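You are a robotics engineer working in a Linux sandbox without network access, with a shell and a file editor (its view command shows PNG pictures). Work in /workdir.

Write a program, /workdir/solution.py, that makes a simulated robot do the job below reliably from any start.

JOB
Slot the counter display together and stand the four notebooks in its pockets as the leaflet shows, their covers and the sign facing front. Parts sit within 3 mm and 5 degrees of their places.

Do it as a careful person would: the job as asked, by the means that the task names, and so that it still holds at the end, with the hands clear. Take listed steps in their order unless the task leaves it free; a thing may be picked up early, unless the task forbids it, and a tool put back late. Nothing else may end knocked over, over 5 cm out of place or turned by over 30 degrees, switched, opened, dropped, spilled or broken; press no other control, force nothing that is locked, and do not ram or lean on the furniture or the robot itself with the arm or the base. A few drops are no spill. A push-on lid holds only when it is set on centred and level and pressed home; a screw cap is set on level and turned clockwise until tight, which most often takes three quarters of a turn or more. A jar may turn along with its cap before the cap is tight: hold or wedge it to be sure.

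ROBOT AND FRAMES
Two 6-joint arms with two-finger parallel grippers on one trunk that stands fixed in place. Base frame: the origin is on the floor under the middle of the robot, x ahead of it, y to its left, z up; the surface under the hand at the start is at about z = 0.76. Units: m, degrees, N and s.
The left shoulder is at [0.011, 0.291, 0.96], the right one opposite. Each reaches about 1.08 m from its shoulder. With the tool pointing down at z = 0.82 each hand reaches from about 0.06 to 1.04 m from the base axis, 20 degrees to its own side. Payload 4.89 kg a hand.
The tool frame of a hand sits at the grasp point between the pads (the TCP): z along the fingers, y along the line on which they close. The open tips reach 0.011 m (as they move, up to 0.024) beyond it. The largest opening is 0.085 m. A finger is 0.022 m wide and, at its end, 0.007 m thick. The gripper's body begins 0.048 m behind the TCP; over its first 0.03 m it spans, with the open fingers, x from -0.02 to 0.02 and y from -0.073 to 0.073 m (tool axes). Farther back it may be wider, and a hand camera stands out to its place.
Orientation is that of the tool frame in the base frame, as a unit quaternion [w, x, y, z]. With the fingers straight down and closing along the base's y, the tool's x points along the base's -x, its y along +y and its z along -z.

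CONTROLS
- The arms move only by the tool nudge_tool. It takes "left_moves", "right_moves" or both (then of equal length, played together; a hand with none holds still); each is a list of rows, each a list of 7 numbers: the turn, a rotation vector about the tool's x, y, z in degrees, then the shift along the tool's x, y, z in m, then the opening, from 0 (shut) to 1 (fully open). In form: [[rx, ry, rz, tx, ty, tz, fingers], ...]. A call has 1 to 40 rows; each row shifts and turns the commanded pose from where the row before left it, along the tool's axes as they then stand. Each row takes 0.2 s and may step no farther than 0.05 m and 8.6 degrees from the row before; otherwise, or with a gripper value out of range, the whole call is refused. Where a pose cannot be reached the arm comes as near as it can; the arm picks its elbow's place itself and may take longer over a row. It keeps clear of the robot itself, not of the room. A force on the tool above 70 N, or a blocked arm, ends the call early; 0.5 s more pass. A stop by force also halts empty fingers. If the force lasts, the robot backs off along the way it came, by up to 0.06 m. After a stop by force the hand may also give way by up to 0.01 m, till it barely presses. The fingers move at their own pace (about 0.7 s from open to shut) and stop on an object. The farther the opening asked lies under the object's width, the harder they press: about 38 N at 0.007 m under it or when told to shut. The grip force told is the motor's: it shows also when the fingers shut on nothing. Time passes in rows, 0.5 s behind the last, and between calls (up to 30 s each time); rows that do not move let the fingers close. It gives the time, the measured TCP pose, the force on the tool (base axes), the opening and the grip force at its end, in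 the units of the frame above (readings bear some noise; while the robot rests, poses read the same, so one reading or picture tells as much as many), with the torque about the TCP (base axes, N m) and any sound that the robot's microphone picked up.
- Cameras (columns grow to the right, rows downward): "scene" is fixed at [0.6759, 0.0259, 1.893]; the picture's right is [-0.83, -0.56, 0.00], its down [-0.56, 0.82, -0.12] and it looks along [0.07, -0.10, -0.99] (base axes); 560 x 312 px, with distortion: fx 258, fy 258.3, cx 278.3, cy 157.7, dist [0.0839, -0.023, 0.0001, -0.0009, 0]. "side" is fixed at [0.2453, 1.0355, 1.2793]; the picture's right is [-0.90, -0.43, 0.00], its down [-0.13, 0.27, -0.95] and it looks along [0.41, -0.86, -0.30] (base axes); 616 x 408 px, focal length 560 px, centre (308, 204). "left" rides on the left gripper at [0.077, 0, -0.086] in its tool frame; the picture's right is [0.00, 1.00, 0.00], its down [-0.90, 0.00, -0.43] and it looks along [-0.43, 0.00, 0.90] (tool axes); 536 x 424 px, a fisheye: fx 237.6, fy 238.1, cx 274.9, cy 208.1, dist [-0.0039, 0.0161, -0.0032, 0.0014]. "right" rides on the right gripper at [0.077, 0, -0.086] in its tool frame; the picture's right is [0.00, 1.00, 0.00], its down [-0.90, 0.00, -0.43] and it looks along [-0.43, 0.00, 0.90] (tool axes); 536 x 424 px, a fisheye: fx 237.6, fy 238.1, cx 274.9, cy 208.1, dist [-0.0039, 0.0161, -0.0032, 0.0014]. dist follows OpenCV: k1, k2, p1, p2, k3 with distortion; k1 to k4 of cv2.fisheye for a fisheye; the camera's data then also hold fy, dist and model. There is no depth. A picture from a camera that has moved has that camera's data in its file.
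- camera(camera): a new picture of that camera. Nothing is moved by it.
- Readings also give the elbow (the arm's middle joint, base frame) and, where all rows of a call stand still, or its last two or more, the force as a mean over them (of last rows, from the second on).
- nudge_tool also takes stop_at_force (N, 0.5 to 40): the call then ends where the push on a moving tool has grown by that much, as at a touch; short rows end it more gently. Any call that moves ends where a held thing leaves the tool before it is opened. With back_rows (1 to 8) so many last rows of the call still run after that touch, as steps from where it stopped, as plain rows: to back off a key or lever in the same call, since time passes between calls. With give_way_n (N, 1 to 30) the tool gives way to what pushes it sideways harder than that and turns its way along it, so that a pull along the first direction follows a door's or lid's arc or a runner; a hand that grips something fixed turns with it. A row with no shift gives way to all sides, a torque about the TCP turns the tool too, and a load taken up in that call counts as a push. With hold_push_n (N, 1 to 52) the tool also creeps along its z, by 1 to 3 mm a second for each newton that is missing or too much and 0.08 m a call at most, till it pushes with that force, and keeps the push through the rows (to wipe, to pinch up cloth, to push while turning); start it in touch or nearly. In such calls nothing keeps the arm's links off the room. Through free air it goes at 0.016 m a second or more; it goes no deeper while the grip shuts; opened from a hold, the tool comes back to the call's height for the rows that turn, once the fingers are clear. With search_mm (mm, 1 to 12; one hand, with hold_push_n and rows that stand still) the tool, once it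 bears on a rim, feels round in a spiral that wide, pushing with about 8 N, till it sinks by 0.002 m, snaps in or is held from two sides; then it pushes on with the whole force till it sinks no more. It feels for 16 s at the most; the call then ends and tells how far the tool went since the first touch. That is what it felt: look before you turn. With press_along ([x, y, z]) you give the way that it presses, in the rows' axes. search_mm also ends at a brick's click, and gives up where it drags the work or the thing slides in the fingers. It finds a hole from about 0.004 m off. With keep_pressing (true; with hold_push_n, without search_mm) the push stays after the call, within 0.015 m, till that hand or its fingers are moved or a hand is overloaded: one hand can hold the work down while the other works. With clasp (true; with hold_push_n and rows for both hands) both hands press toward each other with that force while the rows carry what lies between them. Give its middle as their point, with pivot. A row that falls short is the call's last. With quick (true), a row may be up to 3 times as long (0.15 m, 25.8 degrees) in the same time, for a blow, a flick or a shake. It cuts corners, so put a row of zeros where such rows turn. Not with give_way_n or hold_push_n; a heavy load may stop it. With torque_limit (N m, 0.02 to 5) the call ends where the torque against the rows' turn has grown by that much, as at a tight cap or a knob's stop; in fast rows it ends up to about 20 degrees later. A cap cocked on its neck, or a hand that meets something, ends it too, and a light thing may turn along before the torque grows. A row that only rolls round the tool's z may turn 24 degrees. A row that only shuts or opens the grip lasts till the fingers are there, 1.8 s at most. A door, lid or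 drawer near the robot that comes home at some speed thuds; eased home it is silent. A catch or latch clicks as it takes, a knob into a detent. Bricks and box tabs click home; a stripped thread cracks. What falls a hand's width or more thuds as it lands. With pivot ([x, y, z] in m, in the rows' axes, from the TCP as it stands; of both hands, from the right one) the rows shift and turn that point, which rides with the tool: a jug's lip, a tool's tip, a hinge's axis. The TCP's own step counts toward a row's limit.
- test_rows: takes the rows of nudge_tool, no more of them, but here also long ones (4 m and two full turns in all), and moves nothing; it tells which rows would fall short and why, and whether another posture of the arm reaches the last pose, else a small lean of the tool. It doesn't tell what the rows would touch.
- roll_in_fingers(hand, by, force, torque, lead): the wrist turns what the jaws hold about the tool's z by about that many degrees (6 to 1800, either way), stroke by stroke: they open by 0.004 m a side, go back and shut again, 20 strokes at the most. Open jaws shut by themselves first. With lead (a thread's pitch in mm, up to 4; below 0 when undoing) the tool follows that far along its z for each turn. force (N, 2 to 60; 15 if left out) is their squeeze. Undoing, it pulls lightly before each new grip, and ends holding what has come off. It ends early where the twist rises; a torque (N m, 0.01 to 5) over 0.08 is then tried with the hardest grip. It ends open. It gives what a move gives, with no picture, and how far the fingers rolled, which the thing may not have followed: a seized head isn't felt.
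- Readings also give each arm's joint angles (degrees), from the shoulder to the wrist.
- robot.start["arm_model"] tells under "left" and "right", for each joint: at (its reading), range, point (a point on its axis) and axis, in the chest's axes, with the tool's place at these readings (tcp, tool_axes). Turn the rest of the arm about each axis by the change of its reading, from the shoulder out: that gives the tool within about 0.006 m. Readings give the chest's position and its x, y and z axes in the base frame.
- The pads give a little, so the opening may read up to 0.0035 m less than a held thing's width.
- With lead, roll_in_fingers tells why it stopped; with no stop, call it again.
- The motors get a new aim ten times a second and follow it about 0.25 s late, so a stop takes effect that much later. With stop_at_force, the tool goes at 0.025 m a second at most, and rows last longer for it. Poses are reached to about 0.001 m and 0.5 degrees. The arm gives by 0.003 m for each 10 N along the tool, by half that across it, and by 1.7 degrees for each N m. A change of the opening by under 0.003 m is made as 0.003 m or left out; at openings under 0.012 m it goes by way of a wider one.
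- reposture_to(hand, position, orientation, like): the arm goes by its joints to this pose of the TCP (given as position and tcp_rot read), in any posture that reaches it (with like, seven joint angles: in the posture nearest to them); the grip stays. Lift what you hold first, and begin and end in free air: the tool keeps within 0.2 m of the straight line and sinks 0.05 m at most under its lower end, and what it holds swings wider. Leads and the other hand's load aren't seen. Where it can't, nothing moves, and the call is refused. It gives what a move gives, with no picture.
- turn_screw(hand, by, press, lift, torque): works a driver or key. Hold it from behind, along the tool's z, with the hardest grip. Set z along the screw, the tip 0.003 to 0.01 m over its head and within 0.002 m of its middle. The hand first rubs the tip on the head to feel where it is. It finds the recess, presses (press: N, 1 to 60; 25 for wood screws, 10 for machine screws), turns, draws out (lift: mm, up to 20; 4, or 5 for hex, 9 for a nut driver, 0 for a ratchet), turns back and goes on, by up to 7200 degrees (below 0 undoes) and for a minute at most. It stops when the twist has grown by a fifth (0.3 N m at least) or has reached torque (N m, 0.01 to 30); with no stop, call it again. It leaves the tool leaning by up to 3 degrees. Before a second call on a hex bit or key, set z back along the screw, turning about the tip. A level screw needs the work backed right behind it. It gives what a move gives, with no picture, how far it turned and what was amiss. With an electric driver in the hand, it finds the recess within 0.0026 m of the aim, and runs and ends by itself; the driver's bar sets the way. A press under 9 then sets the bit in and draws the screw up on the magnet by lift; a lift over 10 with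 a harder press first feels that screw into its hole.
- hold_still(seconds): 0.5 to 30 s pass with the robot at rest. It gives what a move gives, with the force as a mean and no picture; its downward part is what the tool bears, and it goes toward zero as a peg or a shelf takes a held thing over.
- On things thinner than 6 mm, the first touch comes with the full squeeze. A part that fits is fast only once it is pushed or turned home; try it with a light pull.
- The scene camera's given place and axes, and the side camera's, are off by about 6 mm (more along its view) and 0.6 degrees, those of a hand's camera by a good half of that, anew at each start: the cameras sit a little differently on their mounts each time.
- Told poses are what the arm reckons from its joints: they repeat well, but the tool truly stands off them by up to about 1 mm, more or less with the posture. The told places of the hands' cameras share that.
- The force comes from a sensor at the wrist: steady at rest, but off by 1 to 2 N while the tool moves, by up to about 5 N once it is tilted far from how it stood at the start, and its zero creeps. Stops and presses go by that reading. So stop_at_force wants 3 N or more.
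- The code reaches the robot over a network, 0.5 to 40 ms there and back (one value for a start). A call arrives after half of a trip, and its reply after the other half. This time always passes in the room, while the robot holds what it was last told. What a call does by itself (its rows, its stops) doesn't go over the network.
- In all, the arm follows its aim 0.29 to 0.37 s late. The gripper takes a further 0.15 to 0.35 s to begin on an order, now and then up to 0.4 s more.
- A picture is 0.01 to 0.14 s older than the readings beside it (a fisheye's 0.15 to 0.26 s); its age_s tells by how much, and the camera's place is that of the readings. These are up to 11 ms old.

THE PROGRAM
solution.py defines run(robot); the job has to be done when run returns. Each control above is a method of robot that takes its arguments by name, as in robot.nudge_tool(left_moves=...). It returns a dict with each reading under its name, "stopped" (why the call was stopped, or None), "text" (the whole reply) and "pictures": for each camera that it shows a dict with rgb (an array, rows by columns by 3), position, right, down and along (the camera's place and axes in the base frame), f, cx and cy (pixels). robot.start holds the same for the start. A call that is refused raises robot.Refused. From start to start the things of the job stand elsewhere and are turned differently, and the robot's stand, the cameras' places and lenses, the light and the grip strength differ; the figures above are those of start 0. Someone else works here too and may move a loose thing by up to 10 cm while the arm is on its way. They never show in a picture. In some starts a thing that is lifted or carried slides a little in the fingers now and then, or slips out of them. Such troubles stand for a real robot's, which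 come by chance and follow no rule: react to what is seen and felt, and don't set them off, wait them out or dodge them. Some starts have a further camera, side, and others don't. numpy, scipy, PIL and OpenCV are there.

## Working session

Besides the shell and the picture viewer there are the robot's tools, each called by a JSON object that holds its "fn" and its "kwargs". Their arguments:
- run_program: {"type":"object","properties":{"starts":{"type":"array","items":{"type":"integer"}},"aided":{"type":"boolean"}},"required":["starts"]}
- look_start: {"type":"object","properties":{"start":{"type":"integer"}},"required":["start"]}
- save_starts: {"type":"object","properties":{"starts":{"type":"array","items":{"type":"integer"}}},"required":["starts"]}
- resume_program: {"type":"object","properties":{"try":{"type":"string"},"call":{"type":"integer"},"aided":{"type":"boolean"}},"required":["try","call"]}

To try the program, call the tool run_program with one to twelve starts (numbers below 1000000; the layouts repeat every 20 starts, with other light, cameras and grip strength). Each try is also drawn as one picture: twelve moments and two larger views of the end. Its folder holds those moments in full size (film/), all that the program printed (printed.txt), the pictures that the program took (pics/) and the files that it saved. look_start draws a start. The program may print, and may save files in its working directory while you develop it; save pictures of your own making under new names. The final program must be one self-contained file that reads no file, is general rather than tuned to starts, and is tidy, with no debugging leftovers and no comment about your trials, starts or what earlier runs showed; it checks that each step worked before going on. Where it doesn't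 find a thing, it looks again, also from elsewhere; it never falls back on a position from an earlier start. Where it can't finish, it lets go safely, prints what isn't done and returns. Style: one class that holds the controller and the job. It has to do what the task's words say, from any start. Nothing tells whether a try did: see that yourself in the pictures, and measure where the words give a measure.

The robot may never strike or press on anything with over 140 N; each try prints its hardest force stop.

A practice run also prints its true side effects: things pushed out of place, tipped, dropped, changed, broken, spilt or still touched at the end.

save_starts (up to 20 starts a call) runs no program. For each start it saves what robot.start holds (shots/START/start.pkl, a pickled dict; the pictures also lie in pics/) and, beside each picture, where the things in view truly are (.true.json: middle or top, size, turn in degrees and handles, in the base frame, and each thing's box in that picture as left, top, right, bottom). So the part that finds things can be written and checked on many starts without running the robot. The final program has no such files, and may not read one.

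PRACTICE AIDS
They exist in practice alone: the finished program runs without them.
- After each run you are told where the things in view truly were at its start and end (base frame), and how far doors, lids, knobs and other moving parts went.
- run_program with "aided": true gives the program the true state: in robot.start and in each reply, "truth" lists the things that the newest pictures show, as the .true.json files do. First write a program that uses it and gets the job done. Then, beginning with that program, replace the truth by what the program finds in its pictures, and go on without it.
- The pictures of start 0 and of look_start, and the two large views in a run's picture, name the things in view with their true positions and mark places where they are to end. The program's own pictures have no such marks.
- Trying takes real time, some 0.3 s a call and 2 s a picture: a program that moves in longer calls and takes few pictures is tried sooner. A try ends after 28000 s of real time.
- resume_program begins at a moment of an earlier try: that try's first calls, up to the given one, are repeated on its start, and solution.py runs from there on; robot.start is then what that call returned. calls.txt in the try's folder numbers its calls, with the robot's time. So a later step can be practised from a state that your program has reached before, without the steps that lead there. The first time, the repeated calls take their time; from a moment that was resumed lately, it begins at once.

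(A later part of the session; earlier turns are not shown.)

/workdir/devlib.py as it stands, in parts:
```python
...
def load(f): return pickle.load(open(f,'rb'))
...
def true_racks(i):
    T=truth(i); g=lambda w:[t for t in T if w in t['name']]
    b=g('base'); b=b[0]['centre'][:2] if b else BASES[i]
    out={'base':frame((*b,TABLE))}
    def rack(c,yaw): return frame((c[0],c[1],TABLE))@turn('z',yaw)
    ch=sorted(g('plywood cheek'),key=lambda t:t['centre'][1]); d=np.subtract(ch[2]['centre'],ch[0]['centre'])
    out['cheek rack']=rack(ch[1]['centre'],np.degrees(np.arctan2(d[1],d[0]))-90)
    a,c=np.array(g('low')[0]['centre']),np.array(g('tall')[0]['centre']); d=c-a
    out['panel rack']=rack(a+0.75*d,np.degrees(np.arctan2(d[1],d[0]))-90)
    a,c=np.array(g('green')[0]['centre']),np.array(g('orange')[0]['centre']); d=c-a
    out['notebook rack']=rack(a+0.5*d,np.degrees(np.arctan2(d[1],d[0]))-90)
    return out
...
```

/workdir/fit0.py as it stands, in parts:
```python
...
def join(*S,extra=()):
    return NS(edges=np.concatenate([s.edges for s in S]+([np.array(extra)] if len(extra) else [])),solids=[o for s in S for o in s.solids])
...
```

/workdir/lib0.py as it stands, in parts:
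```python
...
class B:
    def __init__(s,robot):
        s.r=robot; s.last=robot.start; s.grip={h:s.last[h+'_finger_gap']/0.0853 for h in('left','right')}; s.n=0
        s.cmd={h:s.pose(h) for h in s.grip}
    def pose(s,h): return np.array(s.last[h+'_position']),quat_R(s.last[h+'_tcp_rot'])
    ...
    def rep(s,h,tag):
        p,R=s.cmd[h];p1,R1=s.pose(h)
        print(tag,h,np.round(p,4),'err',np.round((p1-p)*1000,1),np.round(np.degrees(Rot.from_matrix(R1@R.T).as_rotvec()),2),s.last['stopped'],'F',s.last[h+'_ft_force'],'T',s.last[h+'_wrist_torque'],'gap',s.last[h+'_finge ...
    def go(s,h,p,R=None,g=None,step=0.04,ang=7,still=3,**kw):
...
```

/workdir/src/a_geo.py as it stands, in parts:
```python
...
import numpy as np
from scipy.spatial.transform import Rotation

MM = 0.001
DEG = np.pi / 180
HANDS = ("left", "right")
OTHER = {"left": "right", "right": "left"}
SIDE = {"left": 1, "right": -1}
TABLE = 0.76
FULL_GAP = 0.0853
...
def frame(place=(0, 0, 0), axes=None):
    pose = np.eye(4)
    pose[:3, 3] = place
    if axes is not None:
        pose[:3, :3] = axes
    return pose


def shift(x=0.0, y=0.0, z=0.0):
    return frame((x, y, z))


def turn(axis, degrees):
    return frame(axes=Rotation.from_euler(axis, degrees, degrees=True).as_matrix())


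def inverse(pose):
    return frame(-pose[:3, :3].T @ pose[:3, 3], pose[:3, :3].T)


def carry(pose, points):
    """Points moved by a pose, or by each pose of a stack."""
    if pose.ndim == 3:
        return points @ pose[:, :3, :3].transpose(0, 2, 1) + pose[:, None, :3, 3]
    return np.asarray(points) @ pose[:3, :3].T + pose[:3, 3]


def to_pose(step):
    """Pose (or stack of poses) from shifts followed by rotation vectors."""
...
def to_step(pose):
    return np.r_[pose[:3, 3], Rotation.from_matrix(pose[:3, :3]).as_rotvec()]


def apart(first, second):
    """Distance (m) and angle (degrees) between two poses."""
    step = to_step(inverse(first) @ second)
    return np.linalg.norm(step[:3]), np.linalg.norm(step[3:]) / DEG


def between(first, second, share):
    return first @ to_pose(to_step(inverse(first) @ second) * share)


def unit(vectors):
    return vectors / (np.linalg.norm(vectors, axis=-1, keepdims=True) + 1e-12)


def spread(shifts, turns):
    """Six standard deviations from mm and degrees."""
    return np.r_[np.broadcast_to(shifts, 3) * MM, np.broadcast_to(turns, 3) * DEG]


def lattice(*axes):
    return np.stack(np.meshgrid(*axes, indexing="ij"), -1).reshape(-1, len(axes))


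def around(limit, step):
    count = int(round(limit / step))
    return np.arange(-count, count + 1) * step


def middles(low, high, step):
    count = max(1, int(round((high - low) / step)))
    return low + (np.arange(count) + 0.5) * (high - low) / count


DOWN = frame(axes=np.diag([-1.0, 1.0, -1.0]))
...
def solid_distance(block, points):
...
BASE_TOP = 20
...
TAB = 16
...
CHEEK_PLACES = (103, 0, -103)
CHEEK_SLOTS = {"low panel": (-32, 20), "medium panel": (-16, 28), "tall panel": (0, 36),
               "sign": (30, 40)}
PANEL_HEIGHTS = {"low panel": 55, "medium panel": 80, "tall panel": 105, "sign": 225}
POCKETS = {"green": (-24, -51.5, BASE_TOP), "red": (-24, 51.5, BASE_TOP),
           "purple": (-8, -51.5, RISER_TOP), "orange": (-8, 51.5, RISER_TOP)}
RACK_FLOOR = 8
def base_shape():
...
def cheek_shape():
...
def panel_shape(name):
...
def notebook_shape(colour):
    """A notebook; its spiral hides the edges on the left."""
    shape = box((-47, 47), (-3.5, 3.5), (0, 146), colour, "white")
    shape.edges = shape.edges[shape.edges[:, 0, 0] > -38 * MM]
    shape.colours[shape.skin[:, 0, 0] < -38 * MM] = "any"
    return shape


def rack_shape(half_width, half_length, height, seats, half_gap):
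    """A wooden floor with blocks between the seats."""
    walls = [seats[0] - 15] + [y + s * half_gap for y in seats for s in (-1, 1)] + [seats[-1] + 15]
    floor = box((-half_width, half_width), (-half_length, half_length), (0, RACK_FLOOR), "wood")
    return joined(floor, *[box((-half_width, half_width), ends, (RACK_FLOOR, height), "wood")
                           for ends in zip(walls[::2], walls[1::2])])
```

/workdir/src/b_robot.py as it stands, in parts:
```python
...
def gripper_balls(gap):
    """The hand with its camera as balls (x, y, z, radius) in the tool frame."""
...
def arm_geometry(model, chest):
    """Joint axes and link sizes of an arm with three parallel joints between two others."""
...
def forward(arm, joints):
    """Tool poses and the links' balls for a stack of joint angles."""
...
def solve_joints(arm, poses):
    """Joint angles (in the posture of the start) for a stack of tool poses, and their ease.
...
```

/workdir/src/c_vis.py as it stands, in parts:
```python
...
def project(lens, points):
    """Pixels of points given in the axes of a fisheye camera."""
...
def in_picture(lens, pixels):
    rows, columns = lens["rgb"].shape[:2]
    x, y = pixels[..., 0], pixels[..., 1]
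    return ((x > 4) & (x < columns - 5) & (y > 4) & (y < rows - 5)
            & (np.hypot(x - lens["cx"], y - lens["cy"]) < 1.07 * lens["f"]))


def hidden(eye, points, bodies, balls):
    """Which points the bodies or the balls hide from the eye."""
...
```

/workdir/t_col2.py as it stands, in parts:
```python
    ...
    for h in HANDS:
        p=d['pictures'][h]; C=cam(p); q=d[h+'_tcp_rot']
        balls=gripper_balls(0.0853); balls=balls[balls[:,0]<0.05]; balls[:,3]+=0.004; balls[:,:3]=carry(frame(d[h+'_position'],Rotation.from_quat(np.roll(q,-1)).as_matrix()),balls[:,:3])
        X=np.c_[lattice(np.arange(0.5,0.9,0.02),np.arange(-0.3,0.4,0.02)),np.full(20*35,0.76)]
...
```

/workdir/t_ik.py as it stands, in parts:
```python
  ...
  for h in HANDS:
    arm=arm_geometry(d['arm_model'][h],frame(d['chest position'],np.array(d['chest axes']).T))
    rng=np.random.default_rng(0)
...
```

```bash
cd /workdir; cat >> src/c_vis.py <<'EOF'


# Hue (degrees) and saturation ranges after white balance.
TINTS = {"wood": (33, 15, 0.26, 0.68), "orange": (30, 14, 0.68, 1.1), "blue": (229, 20, 0.24, 1.1),
         "green": (126, 30, 0.24, 1.1), "purple": (317, 18, 0.32, 1.1), "red": (355, 14, 0.45, 1.1),
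         "white": (0, 200, -0.1, 0.23), "table": (0, 200, -0.1, 0.1)}
BINS = 8


def tint_maps(rgb):
    """How well each pixel matches each of the kit's colours."""
    smooth = cv2.GaussianBlur(rgb.astype(np.float32), (0, 0), 0.6)
    _, saturation, value = cv2.split(cv2.cvtColor(smooth, cv2.COLOR_RGB2HSV))
    pale = (saturation < 0.25) & (value < 248)
    pale &= value >= 0.7 * np.percentile(value[pale], 95)
    white = np.median(smooth[pale], 0)
    hue, saturation, value = cv2.split(cv2.cvtColor(smooth / white, cv2.COLOR_RGB2HSV))
    maps = {}
    for name, (centre, width, least, most) in TINTS.items():
        off = np.abs((hue - centre + 180) % 360 - 180)
        floor = 0.35 if least < 0 else 0.12
        terms = ((width - off) / 6, (saturation - least) / 0.08, (most - saturation) / 0.08,
                 (value - floor) / 0.1)
        maps[name] = np.prod([np.clip(0.5 + term, 0, 1) for term in terms], 0)
    maps["any"] = np.full_like(value, 0.5)
    return maps


def ridge_maps(rgb):
    """Edge strength from 0 to 1 for each direction: sharp, and widened for coarse searches."""
    smooth = cv2.GaussianBlur(rgb.astype(np.float32), (0, 0), 0.7)
    gx, gy = (cv2.Sobel(smooth, cv2.CV_32F, *order) / 8 for order in ((1, 0), (0, 1)))
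    total = np.sqrt(np.sum(gx * gx + gy * gy, 2)) + 1e-6
    sharp = []
    for angle in np.arange(BINS) * np.pi / BINS:
        across = np.linalg.norm(gx * np.float32(np.cos(angle)) + gy * np.float32(np.sin(angle)), axis=2)
        sharp.append(total ** 2 / (total ** 2 + 60) * (across / total) ** 6)
    wide = [cv2.GaussianBlur(cv2.dilate(layer, np.ones((3, 3))), (0, 0), 1.5) for layer in sharp]
    return np.stack(sharp), np.stack(wide)


def make_view(picture, hand, mount, balls):
    u, _, v = np.linalg.svd(np.array([picture[key] for key in ("right", "down", "along")]).T)
    told = frame(picture["position"], u @ v)
    tints = tint_maps(picture["rgb"])
    return Record(lens=picture, hand=hand, told=told, mount=mount, slack=np.eye(4), balls=balls,
                  image=picture["rgb"].astype(np.float32), names=list(tints),
                  tints=np.stack(list(tints.values())), ridges=ridge_maps(picture["rgb"]))


def eye_of(view):
    return view.told @ view.mount.pose @ view.slack


def family(body, bodies):
    return [body] + [other for other in bodies if other.on is body]


def relocate(body, pose, bodies):
    """Put a body, with all that stands on it, at a pose."""
    change = pose @ inverse(body.pose)
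    for member in family(body, bodies):
        member.pose = change @ member.pose


def seen_edges(view, body, bodies, limit=None):
    """Visible edge samples of a body: points, pixels, normals in the picture, and weights."""
    edges = body.shape.edges
    edges = edges[::1 + len(edges) // limit] if limit else edges
    eye = eye_of(view)
    points = carry(body.pose, edges[:, 0])
    way, first, second = (edges[:, i] @ body.pose[:3, :3].T for i in (1, 2, 3))
    toward = unit(eye[:3, 3] - points)
    facing = np.stack([np.sum(first * toward, 1), np.sum(second * toward, 1)])
    outline = facing.min(0) < 0
    pixels = project(view.lens, carry(inverse(eye), points))
    along = project(view.lens, carry(inverse(eye), points + MM * way)) - pixels
    length = np.linalg.norm(along, axis=1)
    keep = ((facing.max(0) > 0) & (outline | (facing.min(0) > 0.35)) & (length > 0.2)
            & (points[:, 2] > TABLE + 5 * MM) & in_picture(view.lens, pixels))
    keep[keep] = ~hidden(eye[:3, 3], points[keep], bodies, view.balls)
    normals = unit(along)[:, ::-1] * (1, -1)
    weights = np.where(outline, 1.0, 0.5) * np.minimum(length, 1.5)
    return points[keep], pixels[keep], normals[keep], weights[keep]


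def seen_skin(view, body, bodies, limit):
    """Visible samples of a body's faces, with their colours and how squarely they show."""
    eye = eye_of(view)
    points = carry(body.pose, body.shape.skin[:, 0])
    facing = np.sum(body.shape.skin[:, 1] @ body.pose[:3, :3].T * unit(eye[:3, 3] - points), 1)
    keep = np.nonzero((facing > 0.05) & (points[:, 2] > TABLE + 3 * MM))[0]
    stride = max(1.0, len(keep) / limit)
    keep = np.random.default_rng(0).permutation(keep)[:limit]
    keep = keep[~hidden(eye[:3, 3], points[keep], bodies, view.balls)]
    keep = keep[in_picture(view.lens, project(view.lens, carry(inverse(eye), points[keep])))]
    return points[keep], body.shape.colours[keep], facing[keep] * stride


def look_up(view, maps, layers, points, changes):
    """Values of the maps at points, for each change of their pose."""
    pixels = project(view.lens, carry(inverse(eye_of(view)) @ changes, points))
    column = np.clip(pixels[..., 0] + 0.5, 0, maps.shape[2] - 1).astype(int)
    row = np.clip(pixels[..., 1] + 0.5, 0, maps.shape[1] - 1).astype(int)
    return maps[layers, row, column]


def agreement(views, members, bodies, changes, coarse=False):
    """How well colours and edges match, from 0 to 1, if the members are moved by each change."""
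    sums = np.zeros((2, len(changes)))
    totals = np.full((2, 1), 1e-6)
    limit = (500 if coarse else 1600) // len(members)
    for view in views:
        for body in members:
            points, colours, weights = seen_skin(view, body, bodies, limit // 2)
            layers = np.array([view.names.index(colour) for colour in colours], int)
            sums[0] += look_up(view, view.tints, layers, points, changes) @ weights
            totals[0] += weights.sum()
            points, _, normals, weights = seen_edges(view, body, bodies, limit)
            weights = weights * (1 + len(body.shape.edges) // limit)
            layers = np.round(np.arctan2(normals[:, 1], normals[:, 0]) / np.pi * BINS).astype(int)
            sums[1] += look_up(view, view.ridges[coarse], layers % BINS, points, changes) @ weights
            totals[1] += weights.sum()
    return sums / (totals + 10)


def search(views, body, bodies, steps, pivot=np.eye(4), coarse=False):
    """Move a body by the best of the steps (about a pivot in its frame); give the score."""
    centre = body.pose @ pivot
    changes = centre @ to_pose(steps) @ inverse(centre)
    scores = agreement(views, family(body, bodies), bodies, changes, coarse).mean(0)
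    relocate(body, changes[scores.argmax()] @ body.pose, bodies)
    return scores.max()


def match_edges(view, body, bodies, reach):
    """Edge samples of a body with the places where the picture shows them."""
    points, pixels, normals, weights = seen_edges(view, body, bodies)
    if not len(points):
        return points, pixels, normals, weights, 0.0
    offsets = around(reach + 1, 0.25)
    lines = pixels[:, None] + offsets[:, None] * normals[:, None]
    profile = 0
    for aside in (-1, 0, 1):
        where = (lines + aside * normals[:, None, ::-1] * (1, -1)).astype(np.float32)
        profile = profile + cv2.remap(view.image, where[..., 0], where[..., 1], cv2.INTER_CUBIC) / 3
    profile = 255 * (np.maximum(profile, 0) / 255) ** GAMMA
    slope = np.linalg.norm(profile[:, 4:] - profile[:, :-4], axis=2)
    offsets = offsets[2:-2]
    peaks = (slope[:, 1:-1] >= slope[:, :-2]) & (slope[:, 1:-1] > slope[:, 2:])
    merit = peaks * np.sqrt(slope[:, 1:-1]) * np.exp(-(offsets[1:-1] / reach) ** 2)
    best, rows = merit.argmax(1) + 1, np.arange(len(points))
    before, peak, after = (slope[rows, best + k] for k in (-1, 0, 1))
    found = offsets[best] + 0.125 * (before - after) / np.minimum(before - 2 * peak + after, -1e-6)
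    strength = (merit.max(1) > 0) * peak ** 2 / (peak ** 2 + 100)
    return points, pixels + found[:, None] * normals, normals, weights * strength, weights.sum()


def refine(views, measured, bodies, free, reaches=(3, 2, 1.5, 1.5)):
    """Fit poses to the edges of the measured bodies.

    free lists (thing, spread, expected pose): a thing is a body (its pose is relative to what
    it stands on), a view (its camera's slack) or a camera mount. Each measured body is given
    its support, the share of its visible edges that the pictures bear out."""
    column = {id(thing): 6 * i for i, (thing, _, _) in enumerate(free)}
    size = 6 * len(free)

    def rigid(gradient, points, pose):
        local, gradient = carry(inverse(pose), points), gradient @ pose[:3, :3]
        return np.hstack([gradient, np.cross(local, gradient)])

    def present(thing):
        if hasattr(thing, "slack"):
            return thing.slack
        return thing.pose if thing.on is None else inverse(thing.on.pose) @ thing.pose

    for reach in reaches:
        matches = []
        for view in views:
            for body in measured:
                points, *rest = match_edges(view, body, bodies, reach)
                matches.append((view, body, carry(inverse(body.pose), points), *rest))
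        for _ in range(3):
            normal, pull = np.zeros((size, size)), np.zeros(size)
            tally = {id(body): np.zeros(2) for body in measured}
            for view, body, local, found, normals, weights, total in matches:
                eye, points = eye_of(view), carry(body.pose, local)
                probes = carry(inverse(eye), points + 1e-5 * np.eye(4, 3, -1)[:, None])
                misses = np.sum((project(view.lens, probes) - found) * normals, 2)
                miss, gradient = misses[0], (misses[1:] - misses[0]).T / 1e-5
                jacobian = np.zeros((len(points), size))
                for thing, sign in ((body, 1), (body.on, 1), (view, -1), (view.mount, -1)):
                    if id(thing) in column:
                        at = column[id(thing)]
                        jacobian[:, at:at + 6] = sign * rigid(gradient, points,
                                                              thing.pose if sign > 0 else eye)
                trust = weights / (1 + (miss / (0.3 * reach)) ** 2)
                normal += jacobian.T @ (jacobian * trust[:, None])
                pull -= jacobian.T @ (miss * trust)
                tally[id(body)] += weights @ (np.abs(miss) < 0.8), total
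            for thing, sigma, expected in free:
                at = slice(column[id(thing)], column[id(thing)] + 6)
                normal[at, at] += np.diag(1 / sigma ** 2)
                pull[at] -= to_step(inverse(expected) @ present(thing)) / sigma ** 2
            for (thing, _, _), step in zip(free, np.linalg.solve(normal, pull).reshape(-1, 6)):
                if hasattr(thing, "slack"):
                    thing.slack = thing.slack @ to_pose(step)
                else:
                    relocate(thing, thing.pose @ to_pose(step), bodies)
    for body in measured:
        body.support = tally[id(body)][0] / (tally[id(body)][1] + 10)
    doubts = np.sqrt(np.diag(np.linalg.inv(normal))).reshape(-1, 6)
    for (thing, _, _), doubt in zip(free, doubts):
        thing.doubt = doubt
EOF
cat > t_cal.py <<'EOF'
import time
exec(open('src/a_geo.py').read()+open('src/b_robot.py').read()+open('src/c_vis.py').read()+open('devlib.py').read())
def mk(f,mount):
    p=load(f); h=p['hand']; b=gripper_balls(p['gap']); b=b[b[:,0]<0.05]; b[:,3]+=0.0015; b[:,:3]=carry(frame(*p['tcp'][h]),b[:,:3])
    return make_view(p,h,mount,b)
for h in HANDS:
  mount=Record(pose=np.eye(4),on=None); t=time.time()
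  VV=[mk(f,mount) for f in sorted(glob.glob(f'runs/004_start9/cal_{h}_*.pkl'))]
  for GAMMA in (1,1.6,2.2):
   for sel in (range(12),(0,1,2,3,5,9)):
    V=[VV[i] for i in sel]; mount.pose=np.eye(4); t=time.time()
    for v in V: v.slack=np.eye(4)
    base=Record(shape=base_shape(),pose=frame((0.75,-0.03,0.76)),on=None); B=[base]
    fr=[(mount,spread(4,0.4),np.eye(4)),(base,spread((10,10,2),(0.3,0.3,2)),base.pose)]
    refine(V,B,B,fr,(8,6,4,3))
    refine(V,B,B,fr+[(v,spread(0.3,0.05),np.eye(4)) for v in V],(2,1.5,1.5))
    s=to_step(mount.pose); b=to_step(inverse(frame((0.75,-0.03,0.76)))@base.pose)
    r=np.concatenate([np.sum((project(v.lens,carry(inverse(eye_of(v)),m[0]))-m[1])*m[2],1)[m[3]>0.3] for v in V for m in [match_edges(v,base,B,1.5)]])
    print(h,GAMMA,len(V),'mount',s[:3]/MM,s[3:]/DEG,'base',b[:3]/MM,b[3:]/DEG,'sup %.2f med %.3f'%(base.support,np.median(np.abs(r))),mount.doubt[:3]/MM,'%.1fs'%(time.time()-t))
EOF
python3 t_cal.py
```

```text
left 1 12 mount [ 1.28  1.11 -3.84] [-0.22  0.16  0.07] base [-0.23  0.28  0.09] [ 0.04  0.16 -0.06] sup 0.86 med 0.201 [0.32 0.34 0.42] 0.6s
left 1 6 mount [ 1.16  1.23 -4.22] [-0.18  0.19  0.07] base [-0.55  0.47  0.31] [ 0.07  0.3  -0.07] sup 0.84 med 0.199 [0.52 0.55 0.49] 0.4s
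left 1.6 12 mount [ 1.34  1.25 -3.39] [-0.16  0.15  0.08] base [-0.2   0.29  0.03] [ 0.03 -0.14 -0.07] sup 0.81 med 0.151 [0.31 0.33 0.42] 0.5s
left 1.6 6 mount [ 1.13  1.44 -3.72] [-0.11  0.21  0.08] base [-0.52  0.47  0.16] [ 0.08 -0.   -0.06] sup 0.79 med 0.160 [0.52 0.55 0.48] 0.4s
left 2.2 12 mount [ 1.34  1.5  -3.2 ] [-0.11  0.14  0.08] base [-0.16  0.28  0.15] [ 0.04 -0.32 -0.07] sup 0.68 med 0.157 [0.32 0.35 0.43] 0.6s
left 2.2 6 mount [ 1.15  1.62 -3.57] [-0.08  0.19  0.06] base [-0.43  0.46  0.29] [ 0.07 -0.23 -0.03] sup 0.67 med 0.157 [0.55 0.57 0.49] 0.5s
right 1 12 mount [-1.66  0.59 -1.95] [-0.12 -0.32  0.4 ] base [ 0.01 -0.45 -1.26] [ 0.05 -0.1   0.02] sup 0.92 med 0.144 [0.3  0.32 0.41] 0.5s
right 1 6 mount [-1.89  0.81 -1.88] [-0.06 -0.24  0.35] base [-0.04 -0.32 -1.25] [ 0.07 -0.02  0.08] sup 0.92 med 0.136 [0.49 0.51 0.47] 0.3s
right 1.6 12 mount [-1.77  0.78 -1.86] [-0.08 -0.3   0.37] base [ 0.07 -0.44 -1.16] [ 0.05 -0.22  0.06] sup 0.88 med 0.172 [0.31 0.32 0.41] 0.5s
right 1.6 6 mount [-1.95  0.86 -1.89] [-0.06 -0.23  0.32] base [ 0.02 -0.35 -1.09] [ 0.07 -0.21  0.12] sup 0.88 med 0.162 [0.5  0.51 0.47] 0.2s
right 2.2 12 mount [-1.83  1.01 -1.79] [-0.04 -0.28  0.34] base [ 0.1  -0.44 -1.05] [ 0.05 -0.3   0.09] sup 0.80 med 0.218 [0.32 0.33 0.42] 0.5s
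right 2.2 6 mount [-2.    0.96 -1.88] [-0.05 -0.22  0.29] base [ 0.04 -0.37 -0.96] [ 0.06 -0.34  0.16] sup 0.81 med 0.213 [0.51 0.53 0.48] 0.2s
```

```bash
cd /workdir; sed -i 's/^BINS = 8$/BINS = 8\nGAMMA = 1.3/' src/c_vis.py; cat >> src/b_robot.py <<'EOF'


def placed(poses, balls):
    """Balls carried by a pose or by a stack of poses."""
    centres = carry(poses, balls[:, :3])
    return np.concatenate([centres, np.broadcast_to(balls[:, 3:], centres.shape[:-1] + (1,))], -1)


def body_clearance(balls, body, far=0.06):
    """The least distance from the balls to a body, up to far."""
    balls = balls.reshape(-1, 4)
    local = carry(inverse(body.pose), balls[:, :3])
    low, high = body.shape.skin[:, 0].min(0), body.shape.skin[:, 0].max(0)
    near = np.maximum(low - local, local - high).max(1) - balls[:, 3] < far
    if not near.any():
        return far
    return min(far, *((solid_distance(block, local[near]) - balls[near, 3]).min()
                      for block in body.shape.solids))


def ball_clearance(first, second, far=0.06):
    """The least distance between two sets of balls, up to far."""
    first, second = first.reshape(-1, 4), second.reshape(-1, 4)
    for _ in range(2):
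        low, high = (second[:, :3] - second[:, 3:]).min(0), (second[:, :3] + second[:, 3:]).max(0)
        near = np.maximum(low - first[:, :3], first[:, :3] - high).max(1) - first[:, 3] < far
        first, second = second, first[near]
        if not len(second):
            return far
    return min(far, (cdist(first[:, :3], second[:, :3]) - first[:, 3:] - second[:, 3]).min())


def face_grasps(shape):
    """Tool poses, in a plate's frame, that pinch its faces, and the share of each pad in touch."""
    block = shape.solids[0]
    size = block.high - block.low
    step = 6 * MM if size[0] < 0.1 else 10 * MM
    spots = lattice(around(block.high[0] + step, step), block.high[2] + 8 * MM
                    - np.arange(0, size[2] + 16 * MM, 4 * MM))
    pad = np.insert(lattice(middles(-0.011, 0.011, 4 * MM), middles(-0.0135, 0.024, 4 * MM)), 1, 0, 1)
    palm = np.array([(x, 0, -0.056) for x in around(0.04, 0.01)]
                    + [(x, 0, -0.068) for x in around(0.036, 0.012) + 0.084])
    poses, shares = [], []
    for lean, flip in lattice(np.arange(-180, 180, 15), (0, 180)):
        tools = np.tile(turn("y", lean) @ DOWN @ turn("z", flip), (len(spots), 1, 1))
        tools[:, [0, 2], 3] = spots
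        share = np.mean(solid_distance(block, carry(tools, pad)) < 0, 1)
        free = solid_distance(block, carry(tools, palm)).min(1) > 5 * MM
        entry = solid_distance(block, carry(tools, np.array([[0, 0, -0.012]])))[:, 0] > -8 * MM
        keep = free & entry & (share > 0.33)
        poses.append(tools[keep])
        shares.append(share[keep])
    return np.concatenate(poses), np.concatenate(shares)
EOF
sed -i 's/^from scipy.spatial.transform import Rotation/from scipy.spatial.distance import cdist\nfrom scipy.spatial.transform import Rotation/' src/a_geo.py
cat > src/d_ctl.py <<'EOF'


# ---------------------------------------------------------------- the controller and the job

CAMERA_PLACE = np.array([0.077, 0.0, -0.086])
CAMERA_AIM = unit(np.array([-0.3, 0.0, 0.95]))


class DisplayBuilder:
    """Drives both arms and builds the display. A step that fails raises RuntimeError."""

    def __init__(self, robot):
        self.robot = robot
        self.reading = robot.start
        chest = frame(robot.start["chest position"], np.array(robot.start["chest axes"]).T)
        self.arms = {hand: arm_geometry(robot.start["arm_model"][hand], chest) for hand in HANDS}
        self.aim = {hand: self.tool(hand) for hand in HANDS}
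        self.opening = {hand: FULL_GAP for hand in HANDS}
        self.held = {hand: None for hand in HANDS}
        self.mounts = {hand: Record(pose=np.eye(4), on=None) for hand in HANDS}
        self.lens = robot.start["pictures"]["left"]
        self.bodies = []
        self.build_kit()

    def build_kit(self):
        """The base, the racks, and the parts with their seats in the racks and in the display."""
        def body(name, shape, on=None, pose=np.eye(4), **more):
            return Record(name=name, shape=shape, on=on, pose=pose, support=0.0, **more)

        def part(name, shape, rack, seat, place, mouth, hover):
            seat = shift(0, seat * MM, RACK_FLOOR * MM)
            return body(name, shape, rack, seat, rack=rack, seat=seat, place=place, mouth=mouth * MM,
                        hover=hover * MM, grasps=face_grasps(shape), done=False,
                        thickness=2 * shape.solids[0].high[1])

        seats = (-75, -25, 25, 75)
        self.base = body("base", base_shape())
        self.racks = [body("panel rack", rack_shape(85, 99, 30, seats, 2.5), heading=-90),
                      body("notebook rack", rack_shape(50, 99, 43, seats, 4), heading=-90),
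                      body("cheek rack", rack_shape(33, 64, 26, (-40, 0, 40), 2.5), heading=0)]
        panel_rack, notebook_rack, cheek_rack = self.racks
        cheek, across = cheek_shape(), turn("z", -90)
        cheeks = [part(name + " cheek", cheek, cheek_rack, seat,
                       shift(0, y * MM, (BASE_TOP - TAB) * MM), TAB, TAB + 18)
                  for name, seat, y in zip(("left", "middle", "right"), (40, 0, -40), CHEEK_PLACES)]
        panels = [part(name, panel_shape(name), panel_rack, seat,
                       shift(CHEEK_SLOTS[name][0] * MM, 0, BASE_TOP * MM) @ across, mouth, hover)
                  for name, seat, mouth, hover in zip(PANEL_HEIGHTS, seats, (47, 59, 71, 80),
                                                      (68, 80, 92, 98))]
        notebooks = {colour: part(colour + " notebook", notebook_shape(colour), notebook_rack, seat,
                                  frame(np.array(POCKETS[colour]) * MM) @ across, mouth, mouth + 16)
                     for colour, seat, mouth in zip(("green", "purple", "red", "orange"), seats,
                                                    (80, 75, 80, 75))}
        self.parts = (cheeks + panels[:3] + [notebooks[colour] for colour in POCKETS] + panels[3:])

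    # ------------------------------------------------------------ readings

    def tool(self, hand):
        axes = Rotation.from_quat(np.roll(self.reading[hand + "_tcp_rot"], -1)).as_matrix()
        return frame(self.reading[hand + "_position"], axes)

    def joints(self, hand):
        return np.array(self.reading[hand + "_joint angles"])[self.arms[hand].used] * DEG

    def gap(self, hand):
        return float(np.clip(self.reading[hand + "_finger_gap"], 0, FULL_GAP))

    def force(self, hand):
        return np.array(self.reading[hand + "_ft_force"])

    def robot_balls(self, hand, tool=None, gap=None):
        """Balls of an arm and its hand, as they stand or with the tool at another pose."""
        arm = self.arms[hand]
        joints = self.joints(hand)[None] if tool is None else solve_joints(arm, tool[None])[0]
        tool = self.tool(hand) if tool is None else tool
        return np.concatenate([placed(tool, gripper_balls(self.gap(hand) if gap is None else gap)),
                               forward(arm, joints)[1][0]])

    def look(self, hand):
        picture = self.robot.camera(camera=hand)["pictures"][hand]
        own = gripper_balls(self.gap(hand))
        own = placed(self.tool(hand), own[own[:, 0] < 0.05])
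        balls = np.concatenate([own + (0, 0, 0, MM), self.robot_balls(OTHER[hand]) + (0, 0, 0, 2 * MM)])
        return make_view(picture, hand, self.mounts[hand], balls)

    # ------------------------------------------------------------ motion

    def send(self, hand, poses, **options):
        """Move through poses, one row each; give the reason if the robot stopped early."""
        opening = min(1.0, self.opening[hand] / FULL_GAP)
        for first in range(0, len(poses), 40):
            rows, at = [], self.aim[hand]
            for pose in poses[first:first + 40]:
                step = to_step(inverse(at) @ pose)
                rows.append([float(value) for value in (*step[3:] / DEG, *step[:3], opening)])
                at = pose
            self.reading = self.robot.nudge_tool(**{hand + "_moves": rows}, **options)
            stopped, tool = self.reading["stopped"], self.tool(hand)
            distance, angle = apart(at, tool)
            if stopped and "row's line" in stopped:
                way = unit(at[:3, 3] - self.aim[hand][:3, 3])
                at = frame(at[:3, 3] + way * (way @ (tool - at)[:3, 3]), at[:3, :3])
            elif stopped or (first + 40 >= len(poses) and (distance > 3 * MM or angle > 1)):
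                at = tool
            self.aim[hand] = at
            if self.held[hand]:
                self.held[hand].part.pose = tool @ self.held[hand].pose
            if stopped:
                return stopped
        return None

    def line(self, hand, goal, step=0.02, rest=2, **options):
        """Move straight to a pose."""
        start = self.aim[hand]
        distance, angle = apart(start, goal)
        count = int(np.ceil(max(distance / step, angle / 5, 1e-6)))
        poses = [between(start, goal, (i + 1) / count) for i in range(count)]
        return self.send(hand, poses + [goal] * rest, **options)

    def set_fingers(self, hand, opening):
        if abs(opening - self.opening[hand]) > MM:
            self.opening[hand] = opening
            self.send(hand, [self.aim[hand]] * 3)

    def clearances(self, hand, tools, gap, load=None, ignore=(), other=None):
        """Least distances from the arm at these tool poses to each body, the table, the
        leaflet behind the base, and the other arm."""
        arm = self.arms[hand]
        carried = gripper_balls(gap) if load is None else np.concatenate([gripper_balls(gap), load])
        balls = np.concatenate([placed(tools, carried),
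                                forward(arm, solve_joints(arm, tools)[0])[1]], 1).reshape(-1, 4)
        skipped = {id(body) for body in ignore}
        x, y, z = carry(inverse(self.base.pose), balls[:, :3]).T
        leaflet = np.max([(0.135 + 0.45 * z - x) * 0.9, np.abs(y) - 0.27, z - 0.3], 0)
        other = self.robot_balls(OTHER[hand]) if other is None else other
        return np.array([body_clearance(balls, body) for body in self.bodies if id(body) not in skipped]
                        + [(balls[:, 2] - balls[:, 3]).min() - TABLE,
                           (leaflet - balls[:, 3]).min(), ball_clearance(balls, other) / 2])

    def route(self, hand, goal, gap):
        """A dense, collision-free list of tool poses from where the hand is to the goal."""
        arm, start, hold = self.arms[hand], self.aim[hand], self.held[hand]
        load, ignore = None, ()
        if hold:
            skin = hold.part.shape.skin[:, 0]
            skin = skin[np.abs(hold.part.shape.skin[:, 1, 1]) < 0.5]
            load, ignore = placed(hold.pose, np.insert(skin, 3, 2 * MM, 1)), [hold.part]

        def room(poses):
            return self.clearances(hand, np.array(poses), gap, load, ignore)

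        def usable(poses, needed):
            joints, ease = solve_joints(arm, np.array(poses))
            return (ease.min() > 4 and np.abs(np.diff(joints, axis=0)).max(initial=0) < 0.5
                    and np.all(room(poses) >= needed))

        def needs(pose):
            ends = room([pose])
            return np.minimum(0.02, ends - 0.2 * np.abs(ends) - 0.5 * MM)

        def swing(first, last):
            ends = solve_joints(arm, np.array([first, last]))[0]
            count = 3 + int(np.abs(ends[1] - ends[0]).max() / (2 * DEG))
            poses = forward(arm, np.linspace(*ends, count))[0]
            return [first, *poses[1:-1], last]

        def leads(end, needed):
            offsets = lattice((0, -0.1, -0.2), np.array((0, 0.08, 0.16)) * SIDE[hand],
                              (0, 0.03, 0.06, 0.1, 0.15, 0.2))
            found = []
            for offset in sorted(offsets, key=lambda way: np.linalg.norm(way * (1.5, 1.5, 1))):
                length = np.linalg.norm(offset)
                poses = [frame(offset * share) @ end for share in np.linspace(0, 1, 1 + int(length / 0.012))]
                if len(found) < 14 and (length == 0 or usable(poses, needed)):
                    found.append((length, poses, needs(poses[-1])))
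            return found

        at_start, at_goal = needs(start), needs(goal)
        direct = swing(start, goal)
        if min(at_start.min(), at_goal.min()) > 0.015 and usable(direct, np.minimum(at_start, at_goal)):
            return direct
        pairs = [(out, back) for out in leads(start, at_start) for back in leads(goal, at_goal)]
        pairs.sort(key=lambda pair: pair[0][0] + pair[1][0]
                   - 10 * np.minimum(pair[0][2], pair[1][2]).clip(0).min())
        hub = shift(0.5, 0.25 * SIDE[hand], 1.2)
        for by_hub in (False, True):
            for (_, out, needed), (_, back, also_needed) in pairs[::5 if by_hub else 1]:
                middle = swing(out[-1], back[-1])
                if by_hub:
                    via = hub @ frame(axes=middle[len(middle) // 2][:3, :3])
                    middle = swing(out[-1], via) + swing(via, back[-1])
                if usable(middle, np.minimum(needed, also_needed)):
                    return out + middle + back[::-1]
        raise RuntimeError(f"the {hand} hand finds no free way")

    def travel(self, hand, goal, opening=None):
        """Move round obstacles to a pose, setting the fingers on the way."""
        opening = self.opening[hand] if opening is None else opening
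        for _ in range(3):
            distance, angle = apart(self.aim[hand], goal)
            if distance < 0.5 * MM and angle < 0.2:
                self.set_fingers(hand, opening)
                return
            if distance < 0.02 and angle < 4:
                path = [self.aim[hand], goal]
            else:
                path = self.route(hand, goal, max(self.gap(hand), opening))
            pace = 0.025 if self.held[hand] else 0.036
            lengths = [max(d / pace, a / 5.5) for d, a in map(apart, path[:-1], path[1:])]
            marks = np.r_[0, np.cumsum(lengths)]
            count = int(marks[-1]) + 4
            speeds = np.minimum(1, np.minimum(np.arange(count) + 1, count - np.arange(count)) / 4)
            stations = np.interp(np.cumsum(speeds) / speeds.sum() * marks[-1], marks, range(len(path)))
            poses = [between(path[int(s)], path[int(s) + 1], s % 1) for s in stations[:-1]]
            self.opening[hand] = opening
            stopped = self.send(hand, poses + [goal] * 4)
            self.check_hold(hand)
            if stopped:
                raise RuntimeError(f"the {hand} hand was stopped on its way: {stopped}")
        if apart(self.aim[hand], goal)[0] > 5 * MM:
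            raise RuntimeError(f"the {hand} hand does not reach its goal")

    def park(self, hand):
        self.travel(hand, shift(0.45, 0.42 * SIDE[hand], 1.12) @ DOWN)

    def check_hold(self, hand):
        hold = self.held[hand]
        if hold and abs(self.gap(hand) - hold.part.thickness) > 2.5 * MM:
            self.held[hand] = None
            raise RuntimeError(f"the {hold.part.name} left the fingers")

    # ------------------------------------------------------------ looking

    def viewpoints(self, hand, target, cost, others=None, margin=0.025):
        """Free tool poses whose camera looks at the target, the cheapest first.

        cost is given the tool poses, the directions from the target to the camera, and the
        camera's distances."""
        yaw, lean, side, distance = lattice(around(120, 15), np.arange(-60, 31, 10), around(45, 15),
                                            (0.19, 0.23, 0.28, 0.34)).T
        axes = Rotation.from_euler("ZYX", np.c_[yaw, lean, side], degrees=True).as_matrix()
        tools = np.tile(np.eye(4), (len(axes), 1, 1))
        tools[:, :3, :3] = axes @ DOWN[:3, :3]
        outward = -tools[:, :3, :3] @ CAMERA_AIM
        tools[:, :3, 3] = target + outward * distance[:, None] - tools[:, :3, :3] @ CAMERA_PLACE
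        joints, ease = solve_joints(self.arms[hand], tools)
        costs = (cost(tools, outward, distance) + np.maximum(0, 30 - ease) / 60
                 + np.maximum(0, 65 * DEG - joints[:, 3]))
        for index in np.argsort(costs):
            if ease[index] > 15:
                room = self.clearances(hand, tools[index][None], FULL_GAP, other=others)
                if room.min() > margin:
                    yield tools[index]

    def look_from(self, hand, poses):
        """Take a picture from the first of the poses that the hand can get to."""
        for tries, pose in enumerate(poses):
            try:
                self.travel(hand, pose, FULL_GAP)
                return self.look(hand)
            except RuntimeError:
                if tries > 3:
                    break
        raise RuntimeError(f"the {hand} hand finds no place to look from")

    def find(self, views, body, heading, near=None):
        """Search the table for the base or a rack with its parts; give how well it matches."""
        members = family(body, self.bodies)
        others = [other for other in self.bodies if all(other is not member for member in members)]
        spots = lattice(np.arange(0.45, 1.11, 0.015), np.arange(-0.7, 0.71, 0.015))
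        if near is not None:
            spots = spots[np.linalg.norm(spots - near[:2], axis=1) < 0.2]
        for other in others:
            probes = np.insert(spots, 2, TABLE + 4 * MM, 1)
            local = carry(inverse(other.pose), probes)
            spots = spots[np.min([solid_distance(block, local) for block in other.shape.solids], 0) > 0.015]
        points = np.concatenate([carry(inverse(body.pose) @ m.pose, m.shape.skin[:, 0]) for m in members])
        colours = np.concatenate([m.shape.colours for m in members])
        pick = np.nonzero(~np.isin(colours, ("white", "any")) & (points[:, 2] > 10 * MM))[0]
        pick = np.random.default_rng(0).permutation(pick)[:120]
        poses = np.tile(turn("z", heading), (len(spots), 1, 1))
        poses[:, :3, 3] = np.insert(spots, 2, TABLE, 1)
        rough = sum(look_up(view, view.tints, [view.names.index(c) for c in colours[pick]],
                            points[pick], poses).mean(1) for view in views)
        trials = []
        for _ in range(3):
            centre = spots[rough.argmax()]
            rough = np.where(np.linalg.norm(spots - centre, axis=1) < 0.08, -1, rough)
            for yaw in around(60, 12):
                relocate(body, shift(*centre, TABLE) @ turn("z", heading + yaw), self.bodies)
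                steps = lattice(around(0.048, 0.008), around(0.048, 0.008), [0], [0], [0], [0])
                trials.append((search(views, body, self.bodies, steps, coarse=True), body.pose))
        results = []
        for _, pose in sorted(trials, key=lambda trial: -trial[0])[:5]:
            relocate(body, pose, self.bodies)
            self.shuffle(views, body, 0.012, 9, coarse=True)
            results.append((self.shuffle(views, body, 0.004, 3), body.pose))
        score, pose = max(results, key=lambda result: result[0])
        relocate(body, pose, self.bodies)
        return score

    def shuffle(self, views, body, reach, angle, coarse=False):
        """Search about the present place of a thing that stands on the table."""
        steps = lattice(around(reach, reach / 3), around(reach, reach / 3), [0], [0], [0],
                        around(angle, angle / 3) * DEG)
        return search(views, body, self.bodies, steps, coarse=coarse)

    def measure_rack(self, views, rack):
        members = family(rack, self.bodies)
        level = frame(np.r_[rack.pose[:2, 3], self.base.pose[2, 3]]) @ turn(
            "z", np.arctan2(rack.pose[1, 0], rack.pose[0, 0]) / DEG)
        free = [(rack, spread((5, 5, 0.7), (0.15, 0.15, 3)), level)]
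        free += [(part, spread((1.5, 0.3, 0.2), (1.2, 0.1, 0.2)), part.seat) for part in members[1:]]
        refine(views, members, self.bodies, free, (4, 3, 2, 1.5))

    def survey(self):
        """Find the base and the racks from above, from further places if need be."""
        for hand in HANDS:
            start = self.aim[hand]
            self.line(hand, frame(np.r_[start[:2, 3], max(1.15, start[2, 3])], start[:3, :3]), 0.03, 0)
        missing = [self.base] + self.racks
        for x, y, lean in ((0.58, 0.24, -10), (0.65, 0.4, 0), (0.5, 0.15, -20)):
            for hand in HANDS:
                self.line(hand, shift(x, y * SIDE[hand], 1.15) @ turn("y", lean) @ DOWN, 0.03, 4)
            views = [self.look(hand) for hand in HANDS]
            for body in list(missing):
                members = [body] + [part for part in self.parts if part.rack is body]
                self.bodies += members
                if self.find(views, body, getattr(body, "heading", 0)) > 0.45:
                    missing = [other for other in missing if other is not body]
                else:
                    del self.bodies[-len(members):]
            if not missing:
                return views
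        raise RuntimeError("not found: " + ", ".join(body.name for body in missing))

    def calibrate(self, hand):
        """Work out how the camera sits on the hand from several views of the base."""
        base, mount, views = self.base, self.mounts[hand], []
        side = SIDE[hand]
        for yaw, lean, tilt in ((0, 0, 0), (0, -35, 0), (-70 * side, -10, 0), (-20 * side, 0, -30 * side),
                                (0, 10, 20 * side), (60 * side, 0, 0)):
            wish = (turn("z", yaw) @ turn("y", lean) @ turn("x", tilt) @ DOWN)[:3, :3]

            def cost(tools, outward, distance, wish=wish):
                cosine = (np.sum(tools[:, :3, :3] * wish, (1, 2)) - 1) / 2
                return np.arccos(np.clip(cosine, -1, 1)) + 4 * np.abs(distance - 0.22)

            target = carry(base.pose, (0, 0, BASE_TOP * MM))
            views.append(self.look_from(hand, self.viewpoints(hand, target, cost)))
        self.shuffle(views, base, 0.009, 2, coarse=True)
        level = frame(np.r_[base.pose[:2, 3], TABLE], base.pose[:3, :3])
        free = [(mount, spread(4, 0.4), np.eye(4)), (base, spread((10, 10, 2), (0.1, 0.1, 2)), level)]
        refine(views, [base], self.bodies, free, (8, 6, 4, 3))
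        free += [(view, spread(0.3, 0.05), np.eye(4)) for view in views]
        refine(views, [base], self.bodies, free, (2, 1.5, 1.5))
        if base.support < 0.5:
            raise RuntimeError(f"the {hand} camera does not see the base clearly")

    # ------------------------------------------------------------ choosing a grasp

    def stand_off(self, part, grasp):
        """The tool pose, in the part's frame, from which the open fingers slide onto it."""
        skin = carry(inverse(grasp), part.shape.skin[:, 0])
        depth = 0.024 - skin[np.abs(skin[:, 0]) < 0.016, 2].min()
        return grasp @ shift(z=-depth - 0.012)

    def lift_height(self, part):
        if part.on is self.base:
            return part.hover
        return part.rack.shape.solids[-1].high[2] - RACK_FLOOR * MM + 0.015

    def grasp_room(self, hand, part, pose, grasp, rise):
        """The least clearance of the hand as it takes or leaves a part at a pose, and lifts it."""
        tool = pose @ grasp
        sliding = [between(tool, pose @ self.stand_off(part, grasp), s) for s in (0, 0.25, 0.5, 1)]
        rising = [shift(z=rise * s) @ tool for s in (0.3, 0.6, 1)]
        room = self.clearances(hand, np.array(sliding + rising), part.thickness + 0.013, ignore=[part])
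        return min(room[:-2].min(), room[-2] + 0.03)

    def plan_grasp(self, part):
        """The hand and the grasp that serve both at the part's present pose and at its place."""
        grasps, shares = part.grasps
        goal, rise = self.base.pose @ part.place, self.lift_height(part)
        from_above = grasps[:, 2, 2] < 0.01
        grasps, shares = grasps[from_above], shares[from_above]
        width = part.shape.solids[0].high[0]
        plain = (3 * np.maximum(0, 0.65 - shares) + 0.5 * np.arccos(-grasps[:, 2, 2].clip(-1, 1))
                 + 0.5 * np.abs(grasps[:, 0, 3]) / width)
        options = []
        for hand in HANDS:
            stations = (part.pose, shift(z=rise + 0.02) @ part.pose, goal, shift(z=part.hover) @ goal)
            solved = [solve_joints(self.arms[hand], station @ grasps) for station in stations]
            ease = np.min([ease for _, ease in solved], 0)
            roll = np.max([np.abs(joints[:, 5]) for joints, _ in solved], 0)
            cost = plain + np.maximum(0, 35 - ease) / 25 + 0.3 * np.maximum(0, roll - 120 * DEG)
            cost += 0.2 * (SIDE[hand] * (part.pose[1, 3] - goal[1, 3]) < 0)
            options += [(cost[i], hand, i) for i in np.nonzero(ease > 10)[0]]
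        best = None
        for cost, hand, index in sorted(options)[:1500]:
            if best and cost > best[0]:
                break
            room = self.grasp_room(hand, part, goal, grasps[index], part.hover)
            if room > 3 * MM:
                room = min(room, self.grasp_room(hand, part, part.pose, grasps[index], rise))
            cost += 60 * max(0, 8 * MM - room)
            if room > 3 * MM and (best is None or cost < best[0]):
                best = (cost, hand, grasps[index])
        if best is None:
            raise RuntimeError(f"no grasp brings the {part.name} to its place")
        return best[1:]
EOF
cat > t_plan.py <<'EOF'
import time,sys
exec(''.join(open('src/'+f).read() for f in ('a_geo.py','b_robot.py','c_vis.py','d_ctl.py'))+open('devlib.py').read())
def setup(i):
    d=load(f'shots/{i}/start.pkl'); J=DisplayBuilder(Record(start=d)); R=true_racks(i)
    J.bodies=[J.base]+J.racks+J.parts
    for b in [J.base]+J.racks: relocate(b,R[b.name],J.bodies)
    return J
if __name__=='__main__':
  for i in range(20):
    t=time.time(); J=setup(i); out=''
    for p in J.parts:
        goal=J.base.pose@p.place
        try:
            h,g=J.plan_grasp(p)
            e=min(solve_joints(J.arms[h],np.array([p.pose@g,shift(z=J.lift_height(p)+0.02)@p.pose@g,goal@g,shift(z=p.hover)@goal@g]))[1])
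            out+=' %s%d,%d/%d%s e%d|'%(h[0].upper(),g[0,3]/MM,(g[2,3]-p.shape.solids[0].high[2])/MM,round(np.degrees(np.arctan2(g[0,2],-g[2,2]))),'f' if g[1,1]<0 else '',e)
        except RuntimeError as ex: out+=' NONE(%s)|'%p.name
        p.pose=goal; p.on=J.base
    print(i,J.base.pose[:2,3],out,'%.0fs'%(time.time()-t))
EOF
python3 t_plan.py
```

```text
Still running in the background as job /tmp/bash_jobs.1000/d82b361f2f08 (pid 1486).
```

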